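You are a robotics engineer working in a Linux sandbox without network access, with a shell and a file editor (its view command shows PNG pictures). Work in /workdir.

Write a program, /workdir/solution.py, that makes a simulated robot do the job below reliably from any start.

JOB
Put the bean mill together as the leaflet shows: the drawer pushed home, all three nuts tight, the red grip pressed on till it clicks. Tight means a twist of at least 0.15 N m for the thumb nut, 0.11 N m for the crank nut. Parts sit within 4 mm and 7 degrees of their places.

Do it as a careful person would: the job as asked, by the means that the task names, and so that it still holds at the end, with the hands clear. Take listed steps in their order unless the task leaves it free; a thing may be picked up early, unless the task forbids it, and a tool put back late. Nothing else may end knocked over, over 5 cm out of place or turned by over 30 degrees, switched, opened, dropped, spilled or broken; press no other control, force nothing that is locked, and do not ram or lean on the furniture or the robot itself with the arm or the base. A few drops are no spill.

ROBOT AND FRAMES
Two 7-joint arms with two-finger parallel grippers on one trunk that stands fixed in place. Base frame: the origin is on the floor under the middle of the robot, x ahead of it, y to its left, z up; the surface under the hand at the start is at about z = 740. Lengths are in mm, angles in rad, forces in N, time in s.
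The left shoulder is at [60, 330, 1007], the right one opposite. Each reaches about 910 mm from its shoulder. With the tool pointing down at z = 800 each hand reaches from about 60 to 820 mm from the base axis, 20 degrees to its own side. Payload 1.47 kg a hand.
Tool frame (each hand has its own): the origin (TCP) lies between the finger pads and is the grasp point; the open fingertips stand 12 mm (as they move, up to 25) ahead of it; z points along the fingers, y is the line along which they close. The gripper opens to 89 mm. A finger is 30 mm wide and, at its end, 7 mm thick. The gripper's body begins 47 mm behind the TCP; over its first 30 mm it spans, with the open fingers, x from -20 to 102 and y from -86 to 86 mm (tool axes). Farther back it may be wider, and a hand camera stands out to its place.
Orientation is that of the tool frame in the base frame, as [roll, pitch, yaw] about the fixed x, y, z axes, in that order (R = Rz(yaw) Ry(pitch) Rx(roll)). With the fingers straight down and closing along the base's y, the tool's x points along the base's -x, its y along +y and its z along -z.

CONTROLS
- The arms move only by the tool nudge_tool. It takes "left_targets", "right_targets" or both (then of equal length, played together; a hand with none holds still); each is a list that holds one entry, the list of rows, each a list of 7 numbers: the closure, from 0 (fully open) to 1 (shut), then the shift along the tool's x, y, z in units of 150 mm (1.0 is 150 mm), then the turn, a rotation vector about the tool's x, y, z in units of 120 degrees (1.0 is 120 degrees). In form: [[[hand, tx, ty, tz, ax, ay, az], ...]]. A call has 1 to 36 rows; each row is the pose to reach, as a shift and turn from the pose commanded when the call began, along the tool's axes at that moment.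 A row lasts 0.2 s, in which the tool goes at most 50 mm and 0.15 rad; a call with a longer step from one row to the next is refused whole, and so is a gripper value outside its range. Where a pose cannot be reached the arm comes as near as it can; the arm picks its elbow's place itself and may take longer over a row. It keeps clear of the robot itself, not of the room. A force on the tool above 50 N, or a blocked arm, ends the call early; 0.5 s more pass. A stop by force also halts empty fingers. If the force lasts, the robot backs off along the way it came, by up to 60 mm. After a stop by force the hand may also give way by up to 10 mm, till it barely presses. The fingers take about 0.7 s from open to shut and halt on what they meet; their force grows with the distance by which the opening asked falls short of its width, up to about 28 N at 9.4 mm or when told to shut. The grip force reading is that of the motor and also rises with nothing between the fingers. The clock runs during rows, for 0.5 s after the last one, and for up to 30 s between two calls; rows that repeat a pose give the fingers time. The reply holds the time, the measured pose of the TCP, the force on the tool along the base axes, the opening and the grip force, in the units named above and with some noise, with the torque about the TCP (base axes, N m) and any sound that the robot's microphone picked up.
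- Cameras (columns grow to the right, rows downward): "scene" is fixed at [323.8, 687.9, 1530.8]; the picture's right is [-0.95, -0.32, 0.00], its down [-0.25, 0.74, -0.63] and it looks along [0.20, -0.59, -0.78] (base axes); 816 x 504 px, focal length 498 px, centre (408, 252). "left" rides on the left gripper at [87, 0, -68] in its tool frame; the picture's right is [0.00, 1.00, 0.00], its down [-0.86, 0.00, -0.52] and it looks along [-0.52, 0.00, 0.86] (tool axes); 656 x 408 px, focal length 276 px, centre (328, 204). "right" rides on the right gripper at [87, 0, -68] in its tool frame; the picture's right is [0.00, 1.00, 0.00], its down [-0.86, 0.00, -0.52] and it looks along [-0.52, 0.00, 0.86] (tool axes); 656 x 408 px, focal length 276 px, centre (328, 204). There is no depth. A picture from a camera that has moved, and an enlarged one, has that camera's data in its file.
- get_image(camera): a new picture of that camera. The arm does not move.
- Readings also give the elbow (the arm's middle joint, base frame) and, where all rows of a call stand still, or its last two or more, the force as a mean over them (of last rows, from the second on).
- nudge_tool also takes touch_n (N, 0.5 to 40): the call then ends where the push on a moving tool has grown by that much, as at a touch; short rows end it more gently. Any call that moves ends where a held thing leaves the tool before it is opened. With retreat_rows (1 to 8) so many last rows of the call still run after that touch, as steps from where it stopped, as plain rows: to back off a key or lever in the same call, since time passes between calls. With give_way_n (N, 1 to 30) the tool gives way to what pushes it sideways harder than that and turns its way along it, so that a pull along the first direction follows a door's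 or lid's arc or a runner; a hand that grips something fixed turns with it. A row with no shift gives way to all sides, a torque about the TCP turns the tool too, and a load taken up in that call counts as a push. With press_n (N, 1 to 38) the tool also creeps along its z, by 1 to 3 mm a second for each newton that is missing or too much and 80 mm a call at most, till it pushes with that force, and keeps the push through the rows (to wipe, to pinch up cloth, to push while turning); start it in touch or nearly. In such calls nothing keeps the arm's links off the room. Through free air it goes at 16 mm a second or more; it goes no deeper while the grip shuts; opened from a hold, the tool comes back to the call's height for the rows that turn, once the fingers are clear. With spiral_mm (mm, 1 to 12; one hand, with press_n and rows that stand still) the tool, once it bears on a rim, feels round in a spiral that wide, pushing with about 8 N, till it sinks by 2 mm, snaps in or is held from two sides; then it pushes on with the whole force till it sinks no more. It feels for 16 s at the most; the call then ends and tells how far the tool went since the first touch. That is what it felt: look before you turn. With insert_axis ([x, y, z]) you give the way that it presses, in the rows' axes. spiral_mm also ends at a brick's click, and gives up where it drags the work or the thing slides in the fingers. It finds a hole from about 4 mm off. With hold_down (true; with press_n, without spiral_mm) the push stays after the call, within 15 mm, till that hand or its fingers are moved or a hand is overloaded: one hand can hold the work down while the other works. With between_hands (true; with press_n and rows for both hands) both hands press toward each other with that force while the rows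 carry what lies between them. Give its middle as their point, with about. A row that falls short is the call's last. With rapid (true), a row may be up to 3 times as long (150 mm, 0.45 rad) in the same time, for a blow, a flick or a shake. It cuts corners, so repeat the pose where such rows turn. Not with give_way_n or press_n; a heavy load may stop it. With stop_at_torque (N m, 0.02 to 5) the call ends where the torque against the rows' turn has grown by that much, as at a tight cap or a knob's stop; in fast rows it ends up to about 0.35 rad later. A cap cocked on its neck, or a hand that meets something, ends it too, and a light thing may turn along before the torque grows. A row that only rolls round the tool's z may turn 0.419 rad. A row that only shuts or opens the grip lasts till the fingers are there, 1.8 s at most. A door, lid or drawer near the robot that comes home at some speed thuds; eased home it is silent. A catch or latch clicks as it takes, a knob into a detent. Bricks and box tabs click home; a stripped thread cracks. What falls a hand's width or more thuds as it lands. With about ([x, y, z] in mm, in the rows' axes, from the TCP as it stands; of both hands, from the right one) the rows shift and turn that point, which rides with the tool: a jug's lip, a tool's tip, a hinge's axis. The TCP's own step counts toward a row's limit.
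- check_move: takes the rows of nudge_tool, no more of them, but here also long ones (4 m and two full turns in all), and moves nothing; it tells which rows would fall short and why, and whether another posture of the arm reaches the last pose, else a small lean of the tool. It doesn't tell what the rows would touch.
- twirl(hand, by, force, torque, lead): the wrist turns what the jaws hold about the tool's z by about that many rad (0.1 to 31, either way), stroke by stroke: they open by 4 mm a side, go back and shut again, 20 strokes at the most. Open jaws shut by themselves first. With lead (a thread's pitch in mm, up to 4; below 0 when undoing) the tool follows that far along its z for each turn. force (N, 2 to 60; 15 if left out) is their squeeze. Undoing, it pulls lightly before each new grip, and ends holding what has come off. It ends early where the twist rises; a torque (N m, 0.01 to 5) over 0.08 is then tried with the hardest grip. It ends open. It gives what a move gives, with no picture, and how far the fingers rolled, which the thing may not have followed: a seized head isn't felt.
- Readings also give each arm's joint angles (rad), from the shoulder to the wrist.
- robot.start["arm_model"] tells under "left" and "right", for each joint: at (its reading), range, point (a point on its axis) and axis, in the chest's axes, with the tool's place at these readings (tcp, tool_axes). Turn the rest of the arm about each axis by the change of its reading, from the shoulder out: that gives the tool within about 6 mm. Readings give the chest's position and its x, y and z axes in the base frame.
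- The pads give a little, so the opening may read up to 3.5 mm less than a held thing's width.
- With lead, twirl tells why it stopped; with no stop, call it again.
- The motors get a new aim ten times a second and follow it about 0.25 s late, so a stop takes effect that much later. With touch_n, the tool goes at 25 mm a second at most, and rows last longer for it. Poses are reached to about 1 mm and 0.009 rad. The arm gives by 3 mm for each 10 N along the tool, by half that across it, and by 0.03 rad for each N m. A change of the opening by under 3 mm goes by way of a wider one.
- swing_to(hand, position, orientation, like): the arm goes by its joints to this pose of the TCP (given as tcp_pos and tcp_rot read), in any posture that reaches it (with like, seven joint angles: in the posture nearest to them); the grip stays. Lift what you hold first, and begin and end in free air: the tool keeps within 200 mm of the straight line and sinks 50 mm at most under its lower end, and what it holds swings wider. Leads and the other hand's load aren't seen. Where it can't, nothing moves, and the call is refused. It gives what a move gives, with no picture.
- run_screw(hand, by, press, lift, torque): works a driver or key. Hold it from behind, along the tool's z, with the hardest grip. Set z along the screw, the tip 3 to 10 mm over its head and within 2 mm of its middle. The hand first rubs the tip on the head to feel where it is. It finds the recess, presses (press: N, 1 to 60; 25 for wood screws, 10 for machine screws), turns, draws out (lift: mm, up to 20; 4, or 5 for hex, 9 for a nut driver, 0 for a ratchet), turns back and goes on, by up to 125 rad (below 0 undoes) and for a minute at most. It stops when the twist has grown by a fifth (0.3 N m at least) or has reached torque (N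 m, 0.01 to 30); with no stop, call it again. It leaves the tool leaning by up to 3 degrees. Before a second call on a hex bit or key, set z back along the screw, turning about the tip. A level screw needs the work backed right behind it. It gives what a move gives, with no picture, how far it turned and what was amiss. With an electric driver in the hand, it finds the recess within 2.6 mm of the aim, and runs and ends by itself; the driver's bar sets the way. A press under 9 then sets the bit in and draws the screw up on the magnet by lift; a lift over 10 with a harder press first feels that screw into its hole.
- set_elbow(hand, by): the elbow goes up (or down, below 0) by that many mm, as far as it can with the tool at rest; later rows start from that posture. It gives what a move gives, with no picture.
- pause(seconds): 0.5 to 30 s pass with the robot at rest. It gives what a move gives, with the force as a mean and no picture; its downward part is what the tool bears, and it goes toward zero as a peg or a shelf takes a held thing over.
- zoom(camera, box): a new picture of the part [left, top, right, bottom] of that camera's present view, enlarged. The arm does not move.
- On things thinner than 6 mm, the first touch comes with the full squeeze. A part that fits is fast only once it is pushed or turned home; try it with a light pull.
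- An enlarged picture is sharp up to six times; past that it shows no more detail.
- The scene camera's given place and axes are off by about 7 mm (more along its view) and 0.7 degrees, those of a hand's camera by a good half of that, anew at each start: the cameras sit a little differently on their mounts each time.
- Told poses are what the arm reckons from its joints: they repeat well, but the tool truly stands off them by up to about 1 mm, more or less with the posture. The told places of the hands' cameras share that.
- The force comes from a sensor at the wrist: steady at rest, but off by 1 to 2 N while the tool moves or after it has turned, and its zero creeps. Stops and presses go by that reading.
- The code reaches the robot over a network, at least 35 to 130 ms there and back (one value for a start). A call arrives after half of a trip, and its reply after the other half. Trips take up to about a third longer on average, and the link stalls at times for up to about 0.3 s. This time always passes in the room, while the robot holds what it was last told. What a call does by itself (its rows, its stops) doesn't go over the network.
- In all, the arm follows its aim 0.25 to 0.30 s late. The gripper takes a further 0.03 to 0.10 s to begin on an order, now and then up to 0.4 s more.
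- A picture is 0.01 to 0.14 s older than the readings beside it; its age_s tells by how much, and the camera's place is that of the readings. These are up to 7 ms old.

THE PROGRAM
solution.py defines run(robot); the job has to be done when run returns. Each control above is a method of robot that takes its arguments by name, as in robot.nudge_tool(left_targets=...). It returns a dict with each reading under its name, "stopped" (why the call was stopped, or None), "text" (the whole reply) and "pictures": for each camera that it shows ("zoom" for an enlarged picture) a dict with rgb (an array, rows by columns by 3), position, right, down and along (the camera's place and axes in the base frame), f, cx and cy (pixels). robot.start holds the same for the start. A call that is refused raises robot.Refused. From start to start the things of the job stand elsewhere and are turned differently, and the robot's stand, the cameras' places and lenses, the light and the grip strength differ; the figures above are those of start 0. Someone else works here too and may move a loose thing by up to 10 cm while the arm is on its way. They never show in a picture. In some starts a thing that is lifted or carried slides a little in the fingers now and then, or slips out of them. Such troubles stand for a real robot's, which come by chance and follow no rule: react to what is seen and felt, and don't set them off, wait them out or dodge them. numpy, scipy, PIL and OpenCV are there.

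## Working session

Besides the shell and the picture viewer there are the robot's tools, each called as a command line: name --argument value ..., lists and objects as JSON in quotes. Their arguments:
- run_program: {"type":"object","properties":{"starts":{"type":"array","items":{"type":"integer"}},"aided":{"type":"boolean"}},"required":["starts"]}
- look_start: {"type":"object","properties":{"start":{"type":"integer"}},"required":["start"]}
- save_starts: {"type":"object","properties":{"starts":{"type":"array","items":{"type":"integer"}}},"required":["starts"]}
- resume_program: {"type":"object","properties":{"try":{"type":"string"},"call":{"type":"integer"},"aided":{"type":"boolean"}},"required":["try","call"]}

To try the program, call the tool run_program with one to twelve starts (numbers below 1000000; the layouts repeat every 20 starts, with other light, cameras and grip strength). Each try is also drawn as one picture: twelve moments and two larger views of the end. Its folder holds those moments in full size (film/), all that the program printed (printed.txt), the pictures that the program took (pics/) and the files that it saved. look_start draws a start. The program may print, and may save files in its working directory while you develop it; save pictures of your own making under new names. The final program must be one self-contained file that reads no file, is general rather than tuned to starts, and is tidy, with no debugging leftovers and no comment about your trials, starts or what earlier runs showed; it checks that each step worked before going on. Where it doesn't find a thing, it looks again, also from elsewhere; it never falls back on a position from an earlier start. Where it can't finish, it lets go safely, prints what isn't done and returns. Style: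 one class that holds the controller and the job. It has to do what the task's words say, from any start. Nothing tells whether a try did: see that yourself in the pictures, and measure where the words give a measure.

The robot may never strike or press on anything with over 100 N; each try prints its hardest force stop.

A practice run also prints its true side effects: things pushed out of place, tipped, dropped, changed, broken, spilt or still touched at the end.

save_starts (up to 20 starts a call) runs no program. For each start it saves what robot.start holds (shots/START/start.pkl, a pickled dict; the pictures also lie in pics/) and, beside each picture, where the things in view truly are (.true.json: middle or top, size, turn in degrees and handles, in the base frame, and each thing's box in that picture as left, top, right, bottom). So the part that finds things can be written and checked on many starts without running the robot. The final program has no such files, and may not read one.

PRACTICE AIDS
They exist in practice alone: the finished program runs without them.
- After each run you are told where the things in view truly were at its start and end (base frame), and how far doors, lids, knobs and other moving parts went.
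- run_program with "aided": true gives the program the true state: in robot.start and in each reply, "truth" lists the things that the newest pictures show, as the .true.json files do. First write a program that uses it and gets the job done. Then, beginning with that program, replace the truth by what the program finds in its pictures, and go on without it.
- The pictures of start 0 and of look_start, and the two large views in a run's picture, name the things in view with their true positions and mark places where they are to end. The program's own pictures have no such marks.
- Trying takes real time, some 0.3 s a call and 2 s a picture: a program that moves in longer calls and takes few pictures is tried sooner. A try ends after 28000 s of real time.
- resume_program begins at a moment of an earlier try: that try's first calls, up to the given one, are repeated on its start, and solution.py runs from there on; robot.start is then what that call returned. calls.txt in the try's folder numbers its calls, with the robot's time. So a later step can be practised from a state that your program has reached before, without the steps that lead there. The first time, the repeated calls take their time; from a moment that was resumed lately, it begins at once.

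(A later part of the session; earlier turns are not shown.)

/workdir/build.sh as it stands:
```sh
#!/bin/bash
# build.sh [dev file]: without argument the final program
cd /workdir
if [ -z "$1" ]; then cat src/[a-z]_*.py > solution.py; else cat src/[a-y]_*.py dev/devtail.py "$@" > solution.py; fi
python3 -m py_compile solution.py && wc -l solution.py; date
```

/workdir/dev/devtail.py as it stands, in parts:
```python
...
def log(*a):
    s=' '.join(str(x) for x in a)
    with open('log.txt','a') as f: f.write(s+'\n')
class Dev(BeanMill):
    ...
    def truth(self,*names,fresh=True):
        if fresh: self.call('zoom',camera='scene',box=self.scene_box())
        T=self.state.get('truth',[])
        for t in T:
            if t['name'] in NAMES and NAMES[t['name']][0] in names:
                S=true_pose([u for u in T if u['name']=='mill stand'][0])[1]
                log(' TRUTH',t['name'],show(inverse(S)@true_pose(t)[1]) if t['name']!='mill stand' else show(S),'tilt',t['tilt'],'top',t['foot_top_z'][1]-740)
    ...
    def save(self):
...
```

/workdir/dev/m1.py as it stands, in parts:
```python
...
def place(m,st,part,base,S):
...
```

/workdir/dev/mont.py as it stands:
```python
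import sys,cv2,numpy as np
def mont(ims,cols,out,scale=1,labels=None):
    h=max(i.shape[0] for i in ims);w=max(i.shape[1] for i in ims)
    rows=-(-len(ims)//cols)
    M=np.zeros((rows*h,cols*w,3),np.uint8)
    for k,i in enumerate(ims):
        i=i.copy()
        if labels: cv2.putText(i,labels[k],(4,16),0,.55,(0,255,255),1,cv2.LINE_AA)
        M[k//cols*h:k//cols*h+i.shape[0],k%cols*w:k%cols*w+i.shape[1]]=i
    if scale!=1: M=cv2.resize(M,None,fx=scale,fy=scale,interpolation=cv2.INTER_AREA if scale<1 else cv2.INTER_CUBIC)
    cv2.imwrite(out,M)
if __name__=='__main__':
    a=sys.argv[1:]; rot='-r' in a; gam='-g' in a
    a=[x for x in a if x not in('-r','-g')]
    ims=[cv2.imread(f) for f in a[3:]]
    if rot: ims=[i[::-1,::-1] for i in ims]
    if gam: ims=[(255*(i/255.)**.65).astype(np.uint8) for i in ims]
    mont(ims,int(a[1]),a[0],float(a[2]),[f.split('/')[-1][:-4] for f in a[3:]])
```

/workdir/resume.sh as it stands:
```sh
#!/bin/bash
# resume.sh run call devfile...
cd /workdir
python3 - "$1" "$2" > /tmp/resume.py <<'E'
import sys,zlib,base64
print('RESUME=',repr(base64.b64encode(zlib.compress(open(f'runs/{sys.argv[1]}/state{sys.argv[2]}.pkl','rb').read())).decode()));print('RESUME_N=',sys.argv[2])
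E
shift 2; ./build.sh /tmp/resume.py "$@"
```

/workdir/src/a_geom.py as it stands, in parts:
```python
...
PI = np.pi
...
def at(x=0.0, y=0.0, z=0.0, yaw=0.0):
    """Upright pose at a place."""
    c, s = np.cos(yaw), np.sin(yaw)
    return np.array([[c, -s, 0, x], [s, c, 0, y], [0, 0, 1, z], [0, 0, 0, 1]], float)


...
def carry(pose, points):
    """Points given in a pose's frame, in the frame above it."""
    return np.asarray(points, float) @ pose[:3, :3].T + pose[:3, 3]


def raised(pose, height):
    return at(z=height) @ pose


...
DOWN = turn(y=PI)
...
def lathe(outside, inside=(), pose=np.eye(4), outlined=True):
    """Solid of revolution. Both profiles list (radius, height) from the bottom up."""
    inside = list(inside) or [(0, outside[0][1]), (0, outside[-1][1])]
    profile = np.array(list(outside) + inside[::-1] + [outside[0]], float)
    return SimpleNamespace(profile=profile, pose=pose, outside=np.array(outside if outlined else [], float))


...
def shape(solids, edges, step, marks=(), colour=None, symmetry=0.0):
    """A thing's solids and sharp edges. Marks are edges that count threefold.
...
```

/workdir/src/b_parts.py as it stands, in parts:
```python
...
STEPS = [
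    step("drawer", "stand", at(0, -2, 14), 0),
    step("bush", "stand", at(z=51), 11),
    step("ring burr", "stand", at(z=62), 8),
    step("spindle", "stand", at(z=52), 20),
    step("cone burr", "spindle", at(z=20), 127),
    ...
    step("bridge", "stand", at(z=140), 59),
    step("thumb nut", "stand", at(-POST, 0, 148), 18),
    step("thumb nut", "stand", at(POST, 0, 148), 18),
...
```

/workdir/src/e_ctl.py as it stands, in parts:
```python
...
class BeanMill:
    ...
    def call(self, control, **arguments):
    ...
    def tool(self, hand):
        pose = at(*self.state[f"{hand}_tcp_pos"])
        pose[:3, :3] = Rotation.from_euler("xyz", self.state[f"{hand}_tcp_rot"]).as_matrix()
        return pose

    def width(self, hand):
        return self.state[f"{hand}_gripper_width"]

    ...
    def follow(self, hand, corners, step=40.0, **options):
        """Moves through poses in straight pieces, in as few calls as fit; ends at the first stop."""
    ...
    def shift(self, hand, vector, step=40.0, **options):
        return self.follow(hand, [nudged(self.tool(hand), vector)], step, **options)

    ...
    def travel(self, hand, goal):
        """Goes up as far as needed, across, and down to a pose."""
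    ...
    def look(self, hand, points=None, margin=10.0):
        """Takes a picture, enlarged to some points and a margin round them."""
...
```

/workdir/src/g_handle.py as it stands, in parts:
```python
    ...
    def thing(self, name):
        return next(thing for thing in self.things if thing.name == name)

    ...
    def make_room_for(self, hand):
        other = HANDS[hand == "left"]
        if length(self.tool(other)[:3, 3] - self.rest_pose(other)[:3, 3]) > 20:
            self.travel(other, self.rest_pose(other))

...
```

run_program --starts '[12]' --aided true

```text
start 12: the program ran to its end; ended at 385 s after 264 calls; force stops 0; side effects: mill nut0 is still touched; picture: runs/011_start12/film.png
truly, at the start (base frame, mm): mill stand middle [449.0, 53.0, 823.0], turned -83.0 degrees; meal drawer middle [392.0, 282.0, 756.0], turned -167.0 degrees; bearing bush middle [313.0, -30.0, 750.0], turned 151.0 degrees; mill spindle middle [536.0, -122.0, 817.0], turned -86.0 degrees; cone burr middle [537.0, 291.0, 754.0], turned 146.0 degrees; ring burr middle [582.0, 59.0, 753.0], turned -89.0 degrees; feed auger middle [370.0, 382.0, 756.0], turned -46.0 degrees; bean hopper middle [637.0, 389.0, 769.0], turned 103.0 degrees; bearing bridge middle [350.0, -265.0, 755.0], turned -59.0 degrees; mill crank middle [391.0, -116.0, 752.0], turned 6.0 degrees; thumb nut middle [543.0, -256.0, 747.0], turned 10.0 degrees; thumb nut middle [462.0, -261.0, 747.0], turned -62.0 degrees; crank nut middle [637.0, -214.0, 748.0], turned 46.0 degrees; crank grip middle [261.0, -77.0, 757.0], turned 96.0 degrees; spindle block middle [537.0, -146.0, 752.0], turned -86.0 degrees; mill leaflet middle [727.0, 50.0, 873.0], turned -90.0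 degrees
truly, at the end (base frame, mm): mill stand middle [449.0, 53.0, 823.0], turned -83.0 degrees; meal drawer middle [442.0, 53.0, 771.0], turned -84.0 degrees; bearing bush middle [458.0, 54.0, 800.0], turned 157.0 degrees; mill spindle middle [458.0, 54.0, 864.0], turned -83.0 degrees; cone burr middle [459.0, 54.0, 825.0], turned 97.0 degrees; ring burr middle [459.0, 55.0, 815.0], turned -82.0 degrees; feed auger middle [458.0, 54.0, 855.0], turned -82.0 degrees; bean hopper middle [458.0, 54.0, 851.0], turned 54.0 degrees; bearing bridge middle [458.0, 54.0, 895.0], turned 98.0 degrees; mill crank middle [391.0, -116.0, 752.0], turned 6.0 degrees; thumb nut middle [450.0, 122.0, 903.0], turned 82.0 degrees; thumb nut middle [462.0, -261.0, 747.0], turned -62.0 degrees; crank nut middle [637.0, -214.0, 748.0], turned 46.0 degrees; crank grip middle [261.0, -77.0, 757.0], turned 96.0 degrees; mill leaflet middle [727.0, 50.0, 873.0], turned -90.0 degrees; spindle block middle [537.0, -146.0, 752.0], turned -86.0 degrees
Traceback (most recent call last):
  File "solution.py", line 944, in run
    try: main(m,resumed)
         ~~~~^^^^^^^^^^^
  File "solution.py", line 968, in main
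    else: place(m,st,part,base,S)
          ~~~~~^^^^^^^^^^^^^^^^^^
  File "solution.py", line 1026, in place
    m.look(h,carry(part.pose,[(0,0,0)]),25);m.truth(st.name,'spindle');m.hand=h;m.seat=s;m.save();raise RuntimeError('stuck')
                                                                                                  ^^^^^^^^^^^^^^^^^^^^^^^^^^^
RuntimeError: stuck
```

```bash
cd /workdir; grep -E "STEP|TRUTH|LEFT|plan|push at|SAVED" runs/011_start12/log.txt | grep -v "mill stand" | cut -c1-200; grep -E " fit " runs/011_start12/log.txt | cut -c1-110 | sed 's/->.*//'; sed -n '/MOVED/,/STEP bush/p' runs/011_start12/log.txt | grep '#' | cut -c1-260
```

```text
SAVED 17
=== STEP drawer
 TRUTH meal drawer [  0.4 -47.9  15. ] yaw -1.0 lean 0.0 tilt 0 top 47.0
push at [-3.6  0.7 -0.3] yaw 0.2 lean 0.1
 TRUTH meal drawer [-0.6 -6.5 15. ] yaw -1.0 lean 0.0 tilt 0 top 47.0
 TRUTH mill spindle [184.3  55.    4. ] yaw -3.0 lean 0.0 tilt 0 top 151.0
SAVED 45
=== STEP bush
plan right 2.2398757832340994 [-0.  -0.  38.1] yaw -105.0 lean 180.0
LEFT -0.04135054721280085 [-0.3 -0.4 -0. ] yaw -0.0 lean 0.0
 TRUTH bearing bush [ 0.1 -0.9 50. ] yaw -120.0 lean 0.0 tilt 0 top 71.0
 TRUTH mill spindle [184.3  55.    4. ] yaw -3.0 lean 0.0 tilt 0 top 151.0
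SAVED 74
=== STEP ring burr
plan left 3.6010982600258936 [ 0.  -0.  32.9] yaw -45.0 lean 180.0
LEFT 0.6953275494032596 [-0.   0.1  0.7] yaw 0.0 lean 0.3
 TRUTH mill spindle [184.3  55.    4. ] yaw -3.0 lean 0.0 tilt 0 top 151.0
 TRUTH ring burr [-0.8  0.2 62. ] yaw 1.0 lean 0.0 tilt 0 top 88.0
SAVED 103
=== STEP spindle
plan right 0.8461209749984875 [ -0.   0. 113.] yaw 135.0 lean 180.0
LEFT 0.1134027868973817 [0.1 0.3 0.1] yaw 0.1 lean 0.1
 TRUTH mill spindle [ 0.2  0.  51. ] yaw 1.0 lean 0.0 tilt 0 top 198.0
SAVED 129
=== STEP cone burr
plan left 3.5808030680816305 [ 2.9  1.7 44.9] yaw -150.0 lean 157.1
LEFT 38.862559742743315 [ 0.2 -0.8 38.9] yaw -0.2 lean 0.1
 TRUTH mill spindle [ 0.2  0.  51. ] yaw 1.0 lean 0.0 tilt 0 top 198.0
 TRUTH cone burr [ 0.2  0.  71. ] yaw 180.0 lean 0.0 tilt 0 top 99.0
SAVED 156
=== STEP auger
plan left 3.6472869521660196 [ 1.2  0.7 49.1] yaw 30.0 lean 165.7
LEFT 6.64974675619203 [ 0.1 -0.5  6.6] yaw -0.0 lean 0.3
 TRUTH mill spindle [ 0.1 -0.9 51. ] yaw 0.0 lean 0.0 tilt 0 top 198.0
 TRUTH feed auger [ 0.1 -0.9 99. ] yaw 1.0 lean 0.0 tilt 0 top 131.0
SAVED 181
=== STEP hopper
plan left 3.944890436938053 [45.   5.7 72. ] yaw -90.0 lean 151.4
LEFT 0.07479382557869485 [0.6 0.3 0.1] yaw -0.0 lean 0.1
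 TRUTH mill spindle [ 0.1 -0.9 51. ] yaw 0.0 lean 0.0 tilt 0 top 198.0
 TRUTH bean hopper [ 0.2  0.  82. ] yaw 137.0 lean 0.0 tilt 0 top 140.0
SAVED 210
=== STEP bridge
plan right 1.9693520363628572 [ 0.  -0.  27.1] yaw -0.0 lean 180.0
LEFT 1.6702647644673334 [-0.3  0.1  1.7] yaw 0.1 lean 0.3
 TRUTH mill spindle [ 0.1 -0.9 51. ] yaw 0.0 lean 0.0 tilt 0 top 198.0
 TRUTH bearing bridge [  0.1  -0.9 140. ] yaw 180.0 lean 0.0 tilt 0 top 170.0
SAVED 238
=== STEP thumb nut
plan right 1.5848975356931878 [ 0.  0. 29.] yaw 15.0 lean 180.0
LEFT 8.593407602871594 [ 0.5 -0.3  8.6] yaw 0.1 lean 0.1
 TRUTH mill spindle [ 0.1 -0.9 51. ] yaw 0.0 lean 0.0 tilt 0 top 198.0
 TRUTH thumb nut [-68.4  -0.6 156. ] yaw 165.0 lean 0.0 tilt 0 top 171.0
 TRUTH thumb nut [313.2 -35.4   0. ] yaw 21.0 lean 0.0 tilt 0 top 15.0
SAVED 264
 fit stand pics [3, 4] True agree 0.64 moved [-0.21 -0.88 -0.71] [0.  0.  0.4] 
 fit stand pics [7, 8] True agree 0.62 moved [-1.12  2.61  0.86] [0. 0. 0.] 
 fit drawer pics [9] True agree 0.53 moved [ 0.93 -3.34  0.  ] [0.  0.  0.2] 
 fit drawer pics [10] True agree 0.36 moved [-0.93 -0.74 -0.2 ] [0.1 0.1 0.7] 
 fit stand pics [11] True agree 0.69 moved [ 1.31 -2.61  0.  ] [0. 0. 0.] 
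 fit drawer pics [12] True agree 0.35 moved [-1.38 -0.5   0.03] [0.  0.3 0.5] 
 fit drawer pics [14] True agree 0.38 moved [-3.13  0.62  0.  ] [ 0.  0. -0.] 
 fit bush pics [16] True agree 0.69 moved [0.07 1.27 0.  ] [0. 0. 0.] 
 fit bush pics [17] True agree 0.59 moved [-0.21  1.2   0.13] [-0.  0.  0.] 
 fit bush pics [19] True agree 0.56 moved [ 0.28 -0.11  0.03] [-0.   0.1  0. ] 
 fit stand pics [18, 20] True agree 0.58 moved [-0.52  2.4  -0.96] [ 0.   0.  -0.1] 
 fit bush pics [22] True agree 0.65 moved [-0.18  0.24  0.17] [ 0.  0. -0.] 
 fit ring burr pics [24] True agree 0.60 moved [-0.48  0.08  0.  ] [ 0.   0.  -1.4] 
 fit ring burr pics [25] True agree 0.60 moved [-0.58  0.5   0.16] [ 0.2 -0.1  0.1] 
 fit ring burr pics [27] True agree 0.60 moved [ 0.2  -0.04 -0.29] [0.1 0.1 0.1] 
 fit stand pics [26, 28] True agree 0.55 moved [-0.43 -1.56  0.18] [0. 0. 0.] 
 fit ring burr pics [30] True agree 0.64 moved [ 0.14 -0.17  1.12] [0. 0. 0.] 
 fit spindle pics [32] True agree 0.49 moved [-0.65  1.62  0.  ] [ 0.  0. -0.] 
 fit spindle pics [33] True agree 0.37 moved [-0.79  0.69  0.24] [ 0.4 -0.2 -0.5] 
 fit spindle pics [35] True agree 0.32 moved [ 0.02  0.85 -0.13] [-0.1  0.2 -0.1] 
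 fit stand pics [34, 36] True agree 0.58 moved [ 0.27  1.83 -0.38] [ 0.   0.  -0.1] 
 fit spindle pics [38] True agree 0.46 moved [ 0.6  -0.45 -0.94] [0.  0.  0.8] 
 fit cone burr pics [40] True agree 0.64 moved [-0.3  -0.74  0.  ] [ 0.   0.  -0.3] 
 fit cone burr pics [41] True agree 0.61 moved [-0.38 -0.56 -0.05] [ 0.   0.2 -0.1] 
 fit cone burr pics [43] True agree 0.52 moved [ 0.07  0.04 -0.  ] [ 0.   0.  -0.2] 
 fit spindle pics [42, 44] True agree 0.36 moved [-0.92 -2.47  0.35] [-0.1  0.3 -1.4] 
 fit cone burr pics [46] True agree 0.52 moved [-0.12 -0.12  0.74] [ 0.  0. -0.] 
 fit auger pics [48] True agree 0.67 moved [ 0.06 -0.86  0.  ] [0.  0.  0.3] 
 fit auger pics [49] True agree 0.60 moved [-0.54 -0.85 -0.  ] [-0.  -0.2 -0.4] 
 fit auger pics [51] True agree 0.59 moved [ 0.5  -0.21  0.16] [-0.1 -0.1 -0. ] 
 fit spindle pics [50, 52] True agree 0.51 moved [ 0.06  0.62 -0.39] [ 0.1 -0.3  1.5] 
 fit auger pics [54] True agree 0.57 moved [-0.05 -0.29  0.64] [0. 0. 0.] 
 fit hopper pics [56] True agree 0.63 moved [ 0.05 -0.99  0.  ] [0. 0. 0.] 
 fit hopper pics [57] True agree 0.47 moved [ 1.27 -1.32  0.36] [-0.6  0.5 -0. ] 
 fit hopper pics [59] True agree 0.56 moved [0.02 0.53 0.58] [-0.4  0.8 -0. ] 
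 fit stand pics [58, 60] True agree 0.61 moved [ 0.05 -2.69  0.97] [0.  0.  0.1] 
 fit hopper pics [62] True agree 0.68 moved [-0.03 -0.14  0.59] [0. 0. 0.] 
 fit bridge pics [64] True agree 0.54 moved [-0.48 -0.47  0.  ] [ 0.   0.  -0.4] 
 fit bridge pics [65] True agree 0.51 moved [-0.34  0.15  0.39] [ 0.8  0.4 -0.5] 
 fit bridge pics [67] True agree 0.51 moved [-0.62  1.85  0.1 ] [-0.3 -0.   0. ] 
 fit stand pics [66, 68] True agree 0.64 moved [-0.65  3.   -0.34] [ 0.   0.  -0.1] 
 fit spindle pics [66, 68] True agree 0.30 moved [-0.1   3.01 -0.  ] [ 0.1 -0.2 -0.4] 
 fit bridge pics [70] True agree 0.47 moved [-0.71  0.14  0.3 ] [ 0.  0. -0.] 
 fit thumb nut pics [72] True agree 0.52 moved [0.87 1.4  0.  ] [0. 0. 0.] 
 fit thumb nut pics [73] True agree 0.62 moved [-0.32  0.63  0.04] [ 0.1 -0.1  0. ] 
 fit thumb nut pics [75] True agree 0.66 moved [-0.23  1.56  0.04] [0.1 0.1 0. ] 
 fit stand pics [74, 76] True agree 0.65 moved [-0.5  -0.28 -0.23] [0. 0. 0.] 
```

View /workdir/runs/011_start12/film.png

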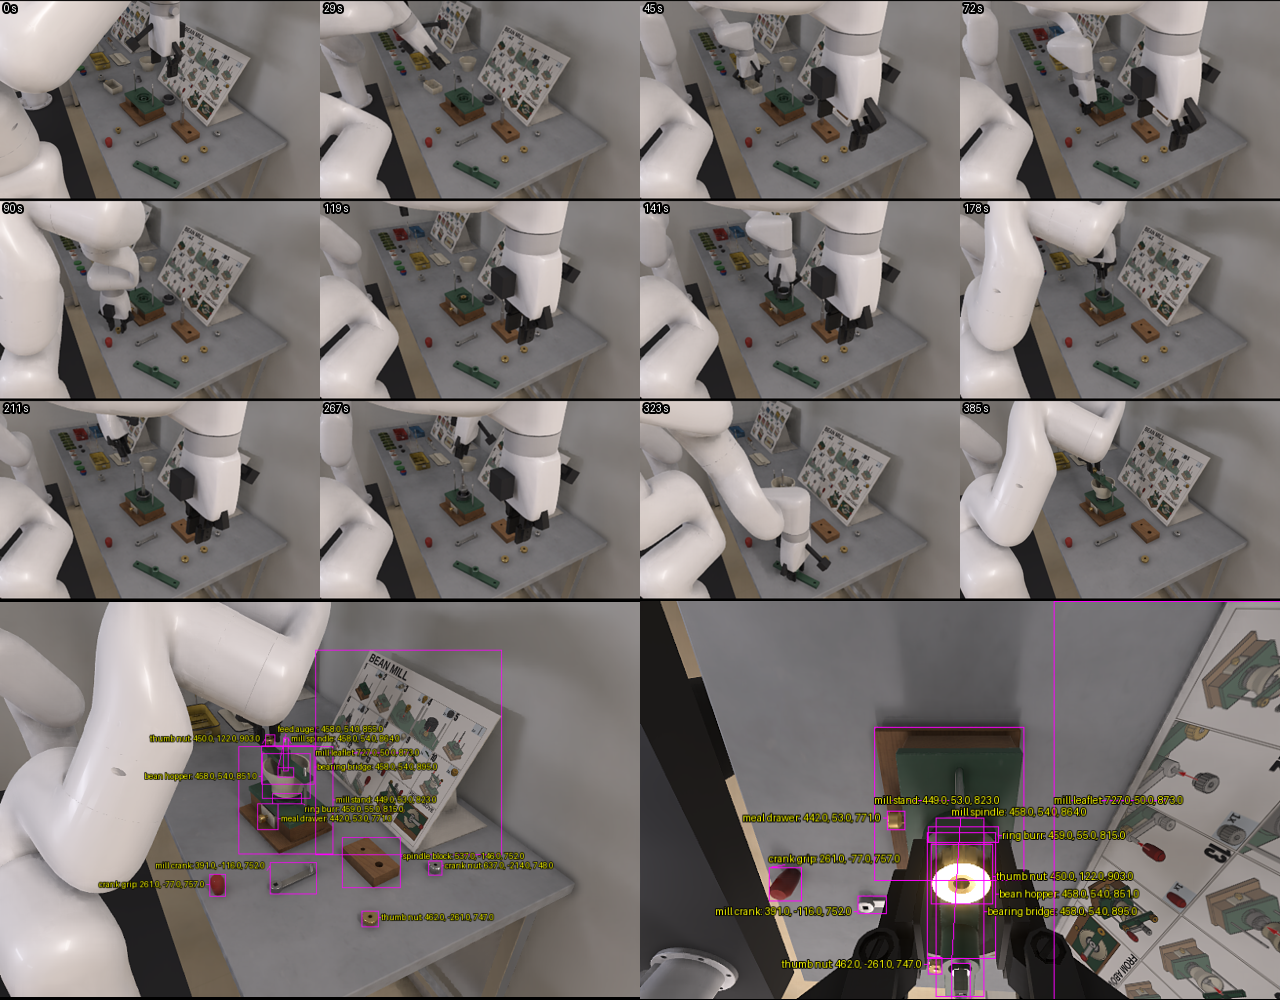

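```bash
cd /workdir && sed -n '/STEP drawer/,/STEP bush/p' runs/011_start12/log.txt | grep '#' | cut -c1-240; sed -n '/STEP thumb/,$p' runs/011_start12/log.txt | grep '#' | cut -c1-200; grep -i -E "sound|hear|thud|click" runs/011_start12/log.txt | cut -c1-250
```

```text
  #18 t34 nudge r [ 351.3 -440.4 1081.3] w88.9 F[-1.3  3.7 -4. ] T[-0.42 -0.11 -0.04] j7 -0.4   
  #19 t39 nudge l [387.5 296.9 824.6] w71.8 F[0.8 0.2 1. ] T[-0.03  0.04 -0.02] j7 -1.3   
  #21 t40 nudge l [390.3 292.4 799.7] w71.8 F[ 1.  -0.4  1. ] T[ 0.04  0.07 -0.02] j7 -1.3   
  #22 t41 nudge l [389.1 293.  774.5] w71.8 F[0.1 0.  0. ] T[0.   0.01 0.  ] j7 -1.3 {'touch_n': 6}  
  #23 t42 nudge l [390.1 292.6 773.6] w71.8 F[-0.2  0.1 -0.1] T[-0.02 -0.03  0.  ] j7 -1.2   
  #24 t43 nudge l [389.2 293.2 773.6] w71.8 F[ 0.   0.  -0.2] T[0. 0. 0.] j7 -1.2   
  #25 t44 nudge l [390.1 292.5 774.7] w71.8 F[ 0.1  0.2 -0.2] T[-0.03  0.02  0.  ] j7 -1.2   
  #26 t45 nudge l [389.1 293.1 773.4] w71.8 F[ 0.   0.2 -0.2] T[-0.02  0.01  0.  ] j7 -1.2   
  #27 t47 nudge l [389.  293.  773.6] w55.9 F[0.2 0.1 0. ] T[-0.02  0.03  0.  ] j7 -1.3   
  #29 t49 nudge l [388.5 292.6 803.9] w55.9 F[ 0.2  0.2 -0.9] T[-0.03  0.03  0.  ] j7 -1.3   
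  #30 t53 nudge l [335.4  40.8 847.2] w55.9 F[ 0.3  0.  -0.3] T[ 0.    0.04 -0.01] j7 0.8   
  #33 t56 nudge l [336.9  40.2 789.4] w55.9 F[-0.2  0.3 -0.7] T[-0.03 -0.01  0.  ] j7 1.2 {'touch_n': 4}  
  #34 t57 nudge l [339.2  39.9 790. ] w55.9 F[-0.1  0.1 -0.5] T[-0.03  0.    0.  ] j7 1.2   
  #35 t60 nudge l [390.4  46.  789.5] w55.9 F[-0.1  0.8 -0.2] T[0.   0.   0.05] j7 1.1 {'touch_n': 4}  
  #36 t61 nudge l [390.4  46.1 789. ] w55.9 F[-0.2  0.   0. ] T[0.05 0.05 0.03] j7 1.1 {'touch_n': 3} stopped in row 4 (left hand): the force on the tool changed by as much as was asked; the commanded pose now lies on the row's line, as far
  #37 t63 nudge l [390.4  46.1 789. ] w65.4 F[ 0.1 -0.4  0.2] T[0.06 0.03 0.  ] j7 1.1   
  #38 t64 nudge l [390.3  46.7 818.3] w65.4 F[ 0.3  0.1 -0.1] T[ 0.    0.05 -0.01] j7 1.0   
  #40 t66 nudge l [327.4  35.6 788.8] w8.4 F[0.2 0.1 0. ] T[-0.02  0.03  0.  ] j7 1.2   
  #41 t70 nudge l [372.9  42.2 789.9] w8.4 F[-0.1 -0.1 -0.4] T[ 0.01 -0.01  0.01] j7 1.2 {'touch_n': 5}  
  #42 t72 nudge l [376.1  41.8 789.4] w8.4 F[-0.8 -0.3  0.2] T[ 0.   -0.02 -0.01] j7 1.2 {'touch_n': 4} stopped in row 7 (left hand): the force on the tool changed by as much as was asked; the commanded pose now lies on the row's line, as f
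  #43 t73 nudge l [369.1  42.2 878.6] w8.4 F[0.2 0.3 0. ] T[-0.03  0.04  0.  ] j7 0.8   
  #239 t359 nudge r [ 542.2 -255.4  809.5] w40.7 F[ 0.2  1.7 -2. ] T[-0.19  0.05 -0.02] j7 -0.1   
  #241 t360 nudge r [ 544.1 -254.7  786.7] w40.7 F[ 0.   1.3 -1.3] T[-0.15  0.01 -0.02] j7 -0.1   
  #242 t362 nudge r [ 544.1 -255.   769.7] w40.7 F[ 0.  -0.2 -0.2] T[ 0.02 -0.01 -0.01] j7 -0.0 {'touch_n': 6}  
  #243 t363 nudge r [ 543.9 -255.   768.8] w40.7 F[-0.2 -0.1 -0.2] T[ 0.02 -0.02  0.  ] j7 -0.0   
  #244 t364 nudge r [ 543.9 -255.   768.8] w40.7 F[-0.1 -0.1  0. ] T[ 0.01 -0.02  0.01] j7 -0.0   
  #245 t365 nudge r [ 543.5 -253.6  769.8] w40.7 F[ 0.3 -0.4  0. ] T[0.05 0.03 0.  ] j7 -0.0   
  #246 t366 nudge r [ 544.  -255.1  769. ] w40.7 F[ 0.2 -0.1  0.1] T[0.01 0.03 0.01] j7 -0.0   
  #247 t367 nudge r [ 544.  -255.1  768.9] w25.8 F[ 0.2 -0.5  0. ] T[0.05 0.03 0.  ] j7 -0.0   
  #249 t369 nudge r [ 543.6 -254.9  798.8] w25.8 F[ 0.4 -0.5 -0.8] T[0.07 0.05 0.  ] j7 -0.1   
  #250 t373 nudge r [457.   49.1 985.8] w25.8 F[ 0.5 -1.8  0.5] T[0.22 0.04 0.02] j7 -0.7   
  #252 t375 nudge r [450.2 123.4 941.9] w25.8 F[ 0.7 -1.7  0.9] T[0.2  0.08 0.01] j7 -0.6   
  #255 t376 nudge r [448.9 122.3 935.7] w25.8 F[ 0.3 -1.3  0.6] T[0.16 0.01 0.02] j7 -0.6   
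  #256 t377 nudge r [448.7 122.5 935.7] w25.8 F[ 0.4 -1.2  0.4] T[0.14 0.05 0.01] j7 -0.6   
  #257 t378 nudge r [449.8 122.1 936.5] w25.8 F[ 0.6 -1.2  0.6] T[0.12 0.06 0.02] j7 -0.6   
  #258 t379 nudge r [449.8 122.2 936.4] w25.8 F[ 0.7 -1.2  0.5] T[0.14 0.07 0.02] j7 -0.6   
  #259 t380 nudge r [448.3 121.6 936. ] w25.8 F[ 0.8 -1.5  0.5] T[0.18 0.09 0.02] j7 -0.6   
  #261 t383 nudge r [449.6 122.1 926.7] w25.8 F[ 0.2  0.7 -0.3] T[ 0.   -0.04  0.  ] j7 -0.6 {'touch_n': 4}  
  #262 t384 nudge r [449.6 122.5 924.8] w25.8 F[0.  0.1 0.3] T[ 0.   -0.01  0.  ] j7 -0.6 {'touch_n': 4} stopped in row 2 (right hand): the force on the tool changed by as much as was asked; the comma
```

```bash
cd /workdir && sed -i 's/step("drawer", "stand", at(0, -2, 14), 0)/step("drawer", "stand", at(0, -6, 15), 0)/; s/at(z=51), 11/at(z=50), 12/; s/at(z=52), 20/at(z=51), 20/' src/b_parts.py && cat > dev/m2.py <<'EOF'
main1=main
def tw(m,h,**a):
    r=m.call('twirl',hand=h,**a);m.asked[h]=m.width(h);log('   TEXT',[l for l in r['text'].split('\n') if l.split(':')[0] not in('left_tcp_pos',) and not l.startswith(('left','right','chest'))],[k for k in r if not k.startswith(('left','right'))]);return r
def main(m,resumed):
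    h=m.hand;part=m.held[h];m.held[h]=None
    tw(m,h,by=6.28,lead=1,torque=.2);m.truth('thumb nut')
    for k in range(4):
        r=tw(m,h,by=25,lead=1,torque=.2);m.truth('thumb nut','stand')
        m.look(h,carry(part.pose,part.shape.cloud),20)
        if r['stopped']:break
    m.save()
EOF
./resume.sh 011_start12 264 dev/m1.py dev/m2.py
```

```text
1043 solution.py
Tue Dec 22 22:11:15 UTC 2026
```

resume_program --try "011_start12" --call 264 --aided true

```text
start 12: the program ran to its end; ended at 570 s after 11 calls; force stops 0; side effects: none; picture: runs/012_start12/film.png
truly, at the start (base frame, mm): mill stand middle [449.0, 53.0, 823.0], turned -83.0 degrees; meal drawer middle [392.0, 282.0, 756.0], turned -167.0 degrees; bearing bush middle [313.0, -30.0, 750.0], turned 151.0 degrees; mill spindle middle [536.0, -122.0, 817.0], turned -86.0 degrees; cone burr middle [537.0, 291.0, 754.0], turned 146.0 degrees; ring burr middle [582.0, 59.0, 753.0], turned -89.0 degrees; feed auger middle [370.0, 382.0, 756.0], turned -46.0 degrees; bean hopper middle [637.0, 389.0, 769.0], turned 103.0 degrees; bearing bridge middle [350.0, -265.0, 755.0], turned -59.0 degrees; mill crank middle [391.0, -116.0, 752.0], turned 6.0 degrees; thumb nut middle [543.0, -256.0, 747.0], turned 10.0 degrees; thumb nut middle [462.0, -261.0, 747.0], turned -62.0 degrees; crank nut middle [637.0, -214.0, 748.0], turned 46.0 degrees; crank grip middle [261.0, -77.0, 757.0], turned 96.0 degrees; spindle block middle [537.0, -146.0, 752.0], turned -86.0 degrees; mill leaflet middle [727.0, 50.0, 873.0], turned -90.0 degrees
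truly, at the end (base frame, mm): mill stand middle [449.0, 53.0, 823.0], turned -83.0 degrees; meal drawer middle [442.0, 53.0, 771.0], turned -84.0 degrees; bearing bush middle [458.0, 54.0, 800.0], turned 157.0 degrees; mill spindle middle [458.0, 55.0, 865.0], turned -83.0 degrees; cone burr middle [459.0, 54.0, 825.0], turned 97.0 degrees; ring burr middle [459.0, 55.0, 815.0], turned -82.0 degrees; feed auger middle [458.0, 55.0, 855.0], turned -83.0 degrees; bean hopper middle [459.0, 54.0, 852.0], turned 55.0 degrees; bearing bridge middle [458.0, 56.0, 897.0], turned 98.0 degrees; mill crank middle [391.0, -116.0, 752.0], turned 6.0 degrees; thumb nut middle [450.0, 122.0, 896.0], turned -58.0 degrees; thumb nut middle [462.0, -261.0, 747.0], turned -62.0 degrees; crank nut middle [637.0, -214.0, 748.0], turned 46.0 degrees; crank grip middle [261.0, -77.0, 757.0], turned 96.0 degrees; mill leaflet middle [727.0, 50.0, 873.0], turned -90.0 degrees; spindle block middle [537.0, -146.0, 752.0], turned -86.0 degrees
```

```bash
cd /workdir; cat $(ls -d runs/012*)/log.txt | cut -c1-700
```

```text
  #265 t403 twirl r [449.9 121.5 923.5] w38.8 F[-0.4 -0.2 -0.1] T[ 0.04 -0.05 -0.01] j7 2.3 {'by': 6.28, 'lead': 1, 'torque': 0.2}  
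   TEXT ['time_s: 403.3', 'fingers rolled: 6.283', 'strokes: 3'] ['stopped', 'text', 'time_s', 'chest position', 'chest axes', 'fingers rolled', 'strokes', 'truth', 'pictures']
 TRUTH thumb nut [-68.4  -0.6 155. ] yaw 165.0 lean 0.0 tilt 0 top 170.0
 TRUTH thumb nut [313.2 -35.4   0. ] yaw 21.0 lean 0.0 tilt 0 top 15.0
  #267 t463 twirl r [450.  121.6 921.2] w39.1 F[-0.6 -0.3 -0.1] T[ 0.05 -0.09  0.  ] j7 2.6 {'by': 25, 'lead': 1, 'torque': 0.2}  
   TEXT ['time_s: 463.3', 'fingers rolled: 16.057', 'strokes: 6'] ['stopped', 'text', 'time_s', 'chest position', 'chest axes', 'fingers rolled', 'strokes', 'truth', 'pictures']
 TRUTH mill stand [458.9  54.2 740. ] yaw -83.0 lean 0.0 tilt 0 top 166.0
 TRUTH thumb nut [-68.4  -0.6 152. ] yaw -35.0 lean 0.0 tilt 0 top 167.0
 TRUTH thumb nut [313.2 -35.4   0. ] yaw 21.0 lean 0.0 tilt 0 top 15.0
  #270 t524 twirl r [450.1 121.8 918.9] w38.8 F[-0.1 -0.7  0.1] T[ 0.09 -0.04  0.  ] j7 2.8 {'by': 25, 'lead': 1, 'torque': 0.2}  
   TEXT ['time_s: 523.6', 'fingers rolled: 15.882', 'strokes: 6'] ['stopped', 'text', 'time_s', 'chest position', 'chest axes', 'fingers rolled', 'strokes', 'truth', 'pictures']
 TRUTH mill stand [458.9  54.2 740. ] yaw -83.0 lean 0.0 tilt 0 top 166.0
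 TRUTH thumb nut [-68.4  -0.6 150. ] yaw 136.0 lean 0.0 tilt 0 top 165.0
 TRUTH thumb nut [313.2 -35.4   0. ] yaw 21.0 lean 0.0 tilt 0 top 15.0
  #273 t570 twirl r [450.3 121.9 918. ] w39.5 F[-0.6  0.9 -1.8] T[-0.08 -0.07 -0.02] j7 0.9 {'by': 25, 'lead': 1, 'torque': 0.2} the twist at the wrist rose to the torque asked for 
   TEXT ['time_s: 569.5', 'fingers rolled: 7.767', 'strokes: 5', 'stopped: the twist at the wrist rose to the torque asked for'] ['stopped', 'text', 'time_s', 'chest position', 'chest axes', 'fingers rolled', 'strokes', 'truth', 'pictures']
 TRUTH mill stand [458.9  54.2 740. ] yaw -83.0 lean 0.0 tilt 0 top 166.0
 TRUTH thumb nut [-68.4  -0.6 149. ] yaw 25.0 lean 0.0 tilt 0 top 164.0
 TRUTH thumb nut [313.2 -35.4   0. ] yaw 21.0 lean 0.0 tilt 0 top 15.0
SAVED 275
```

```bash
cd /workdir && ls runs/012_start12/pics | tail -20; python3 dev/mont.py -g pics/m.png 2 1.2 $(ls runs/012_start12/pics/*zoom.png | tail -4)
```

```text
303_zoom.json
303_zoom.png
306_zoom.json
306_zoom.png
309_zoom.json
309_zoom.png
310_zoom.json
310_zoom.png
313_zoom.json
313_zoom.png
314_zoom.json
314_zoom.png
317_zoom.json
317_zoom.png
318_zoom.json
318_zoom.png
```

View /workdir/pics/m.png

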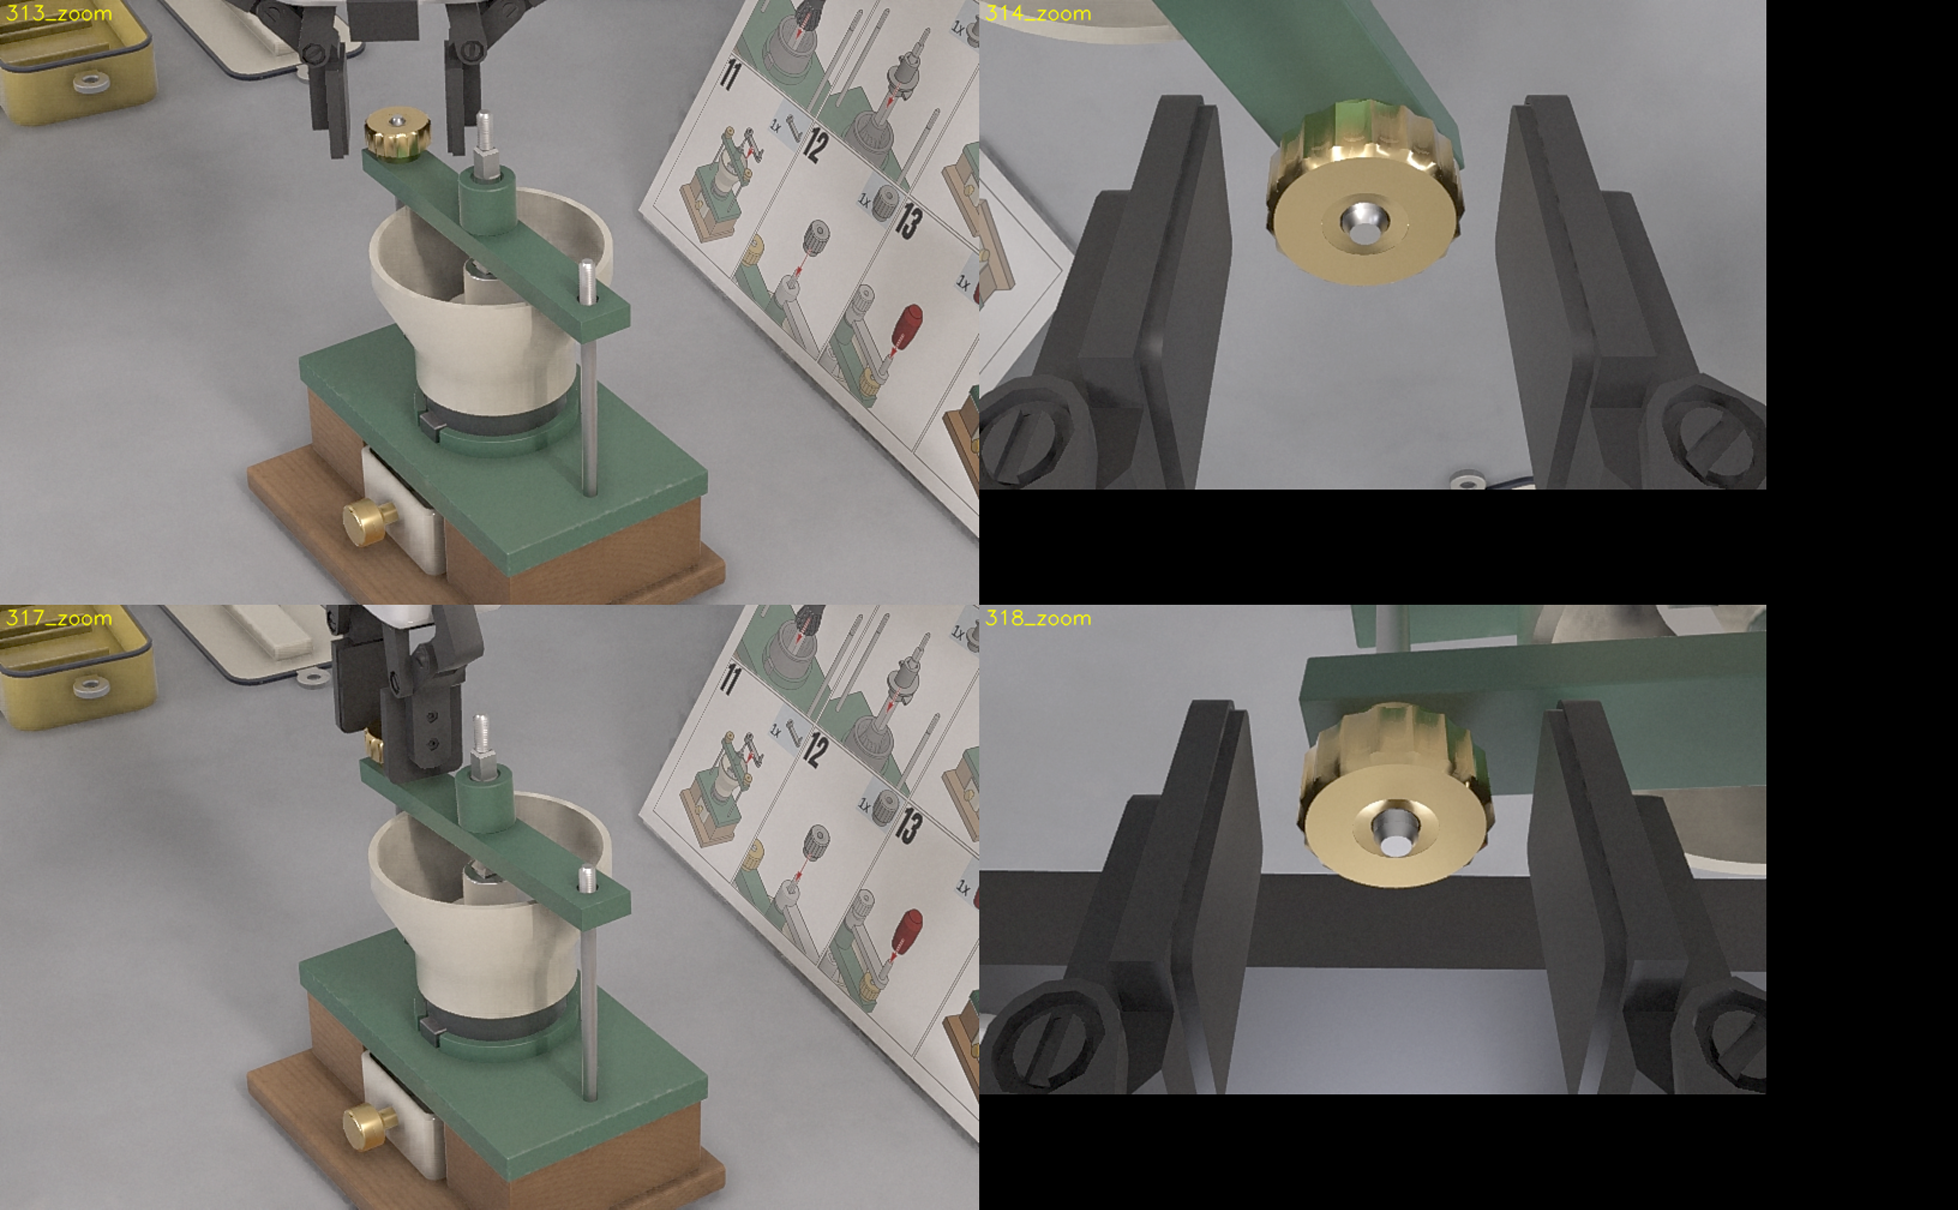

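```bash
cd /workdir && sed -i 's/0, 148), 18)/0, 149.5), 16.5)/' src/b_parts.py && cat > dev/m2.py <<'EOF'
main1=main
def tw(m,h,total,torque):
    while total>.3:
        r=m.call('twirl',hand=h,by=min(total,30),lead=1,torque=torque);m.asked[h]=m.width(h);total-=r['fingers rolled'];log('   rolled',r['fingers rolled'],r['strokes'],m.state[h+'_elbow'])
        if r['stopped']: return r
def put(m,k):
    st=STEPS[k];log('=== STEP',st.name)
    part=[t for t in m.things if t.name==st.name and not t.fitted][0]
    try: place(m,st,part,m.thing(st.base),m.thing('stand'))
    except RuntimeError as e:
        if str(e)!='stuck' or st.name=='crank': raise
    part.fitted=True;m.truth('spindle',st.name);return part
SWEEP=shape([lathe([(36,0),(42,40),(72,54),(72,86),(112,88),(112,150),(70,160),(70,330)])],[],8)
def main(m,resumed):
    h=m.hand;A=m.held[h];m.held[h]=None;A.fitted=True
    tw(m,h,37,.25);TA=m.tool(h);m.shift(h,(0,0,70));m.truth('thumb nut','bridge')
    B=put(m,9);g=m.hand;m.held[g]=None
    tw(m,g,60,.25);m.shift(g,(0,0,70));m.truth('thumb nut','bridge','stand')
    m.make_room_for(h);m.asked[h]=40;TA=at(*TA[:3,3],PI+.4)@DOWN;m.travel(h,raised(TA,30));m.follow(h,[TA],5);tw(m,h,8,.25);m.shift(h,(0,0,70));m.truth('thumb nut','bridge','stand')
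    C=put(m,10)
    m.save()
    N=put(m,11);h=m.hand;m.held[h]=None
    tw(m,h,5,.18);m.truth('crank','crank nut');m.look(h,carry(C.pose,C.shape.cloud))
    m.save()
    tw(m,h,12,.18);m.truth('crank','crank nut')
EOF
./resume.sh 011_start12 264 dev/m1.py dev/m2.py
```

```text
1057 solution.py
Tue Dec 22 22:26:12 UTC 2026
```

resume_program --try "011_start12" --call 264 --aided true

```text
start 12: the program ran to its end; ended at 877 s after 97 calls; force stops 0; side effects: none; picture: runs/013_start12/film.png
truly, at the start (base frame, mm): mill stand middle [449.0, 53.0, 823.0], turned -83.0 degrees; meal drawer middle [392.0, 282.0, 756.0], turned -167.0 degrees; bearing bush middle [313.0, -30.0, 750.0], turned 151.0 degrees; mill spindle middle [536.0, -122.0, 817.0], turned -86.0 degrees; cone burr middle [537.0, 291.0, 754.0], turned 146.0 degrees; ring burr middle [582.0, 59.0, 753.0], turned -89.0 degrees; feed auger middle [370.0, 382.0, 756.0], turned -46.0 degrees; bean hopper middle [637.0, 389.0, 769.0], turned 103.0 degrees; bearing bridge middle [350.0, -265.0, 755.0], turned -59.0 degrees; mill crank middle [391.0, -116.0, 752.0], turned 6.0 degrees; thumb nut middle [543.0, -256.0, 747.0], turned 10.0 degrees; thumb nut middle [462.0, -261.0, 747.0], turned -62.0 degrees; crank nut middle [637.0, -214.0, 748.0], turned 46.0 degrees; crank grip middle [261.0, -77.0, 757.0], turned 96.0 degrees; spindle block middle [537.0, -146.0, 752.0], turned -86.0 degrees; mill leaflet middle [727.0, 50.0, 873.0], turned -90.0 degrees
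truly, at the end (base frame, mm): mill stand middle [448.0, 53.0, 823.0], turned -83.0 degrees; meal drawer middle [442.0, 53.0, 771.0], turned -84.0 degrees; mill spindle middle [458.0, 54.0, 864.0], turned 111.0 degrees; cone burr middle [458.0, 54.0, 825.0], turned -64.0 degrees; ring burr middle [459.0, 54.0, 815.0], turned -82.0 degrees; feed auger middle [458.0, 54.0, 855.0], turned 116.0 degrees; bean hopper middle [459.0, 54.0, 851.0], turned 54.0 degrees; bearing bridge middle [458.0, 54.0, 895.0], turned 97.0 degrees; mill crank middle [444.0, 89.0, 921.0], turned 111.0 degrees; thumb nut middle [449.0, 122.0, 897.0], turned 91.0 degrees; thumb nut middle [467.0, -13.0, 897.0], turned 90.0 degrees; crank nut middle [458.0, 54.0, 936.0], turned 111.0 degrees; crank grip middle [261.0, -77.0, 757.0], turned 96.0 degrees; mill leaflet middle [727.0, 50.0, 873.0], turned -90.0 degrees; spindle block middle [537.0, -146.0, 752.0], turned -86.0 degrees; chilli dish middle [303.0, 490.0, 750.0], turned 90.0 degrees
```

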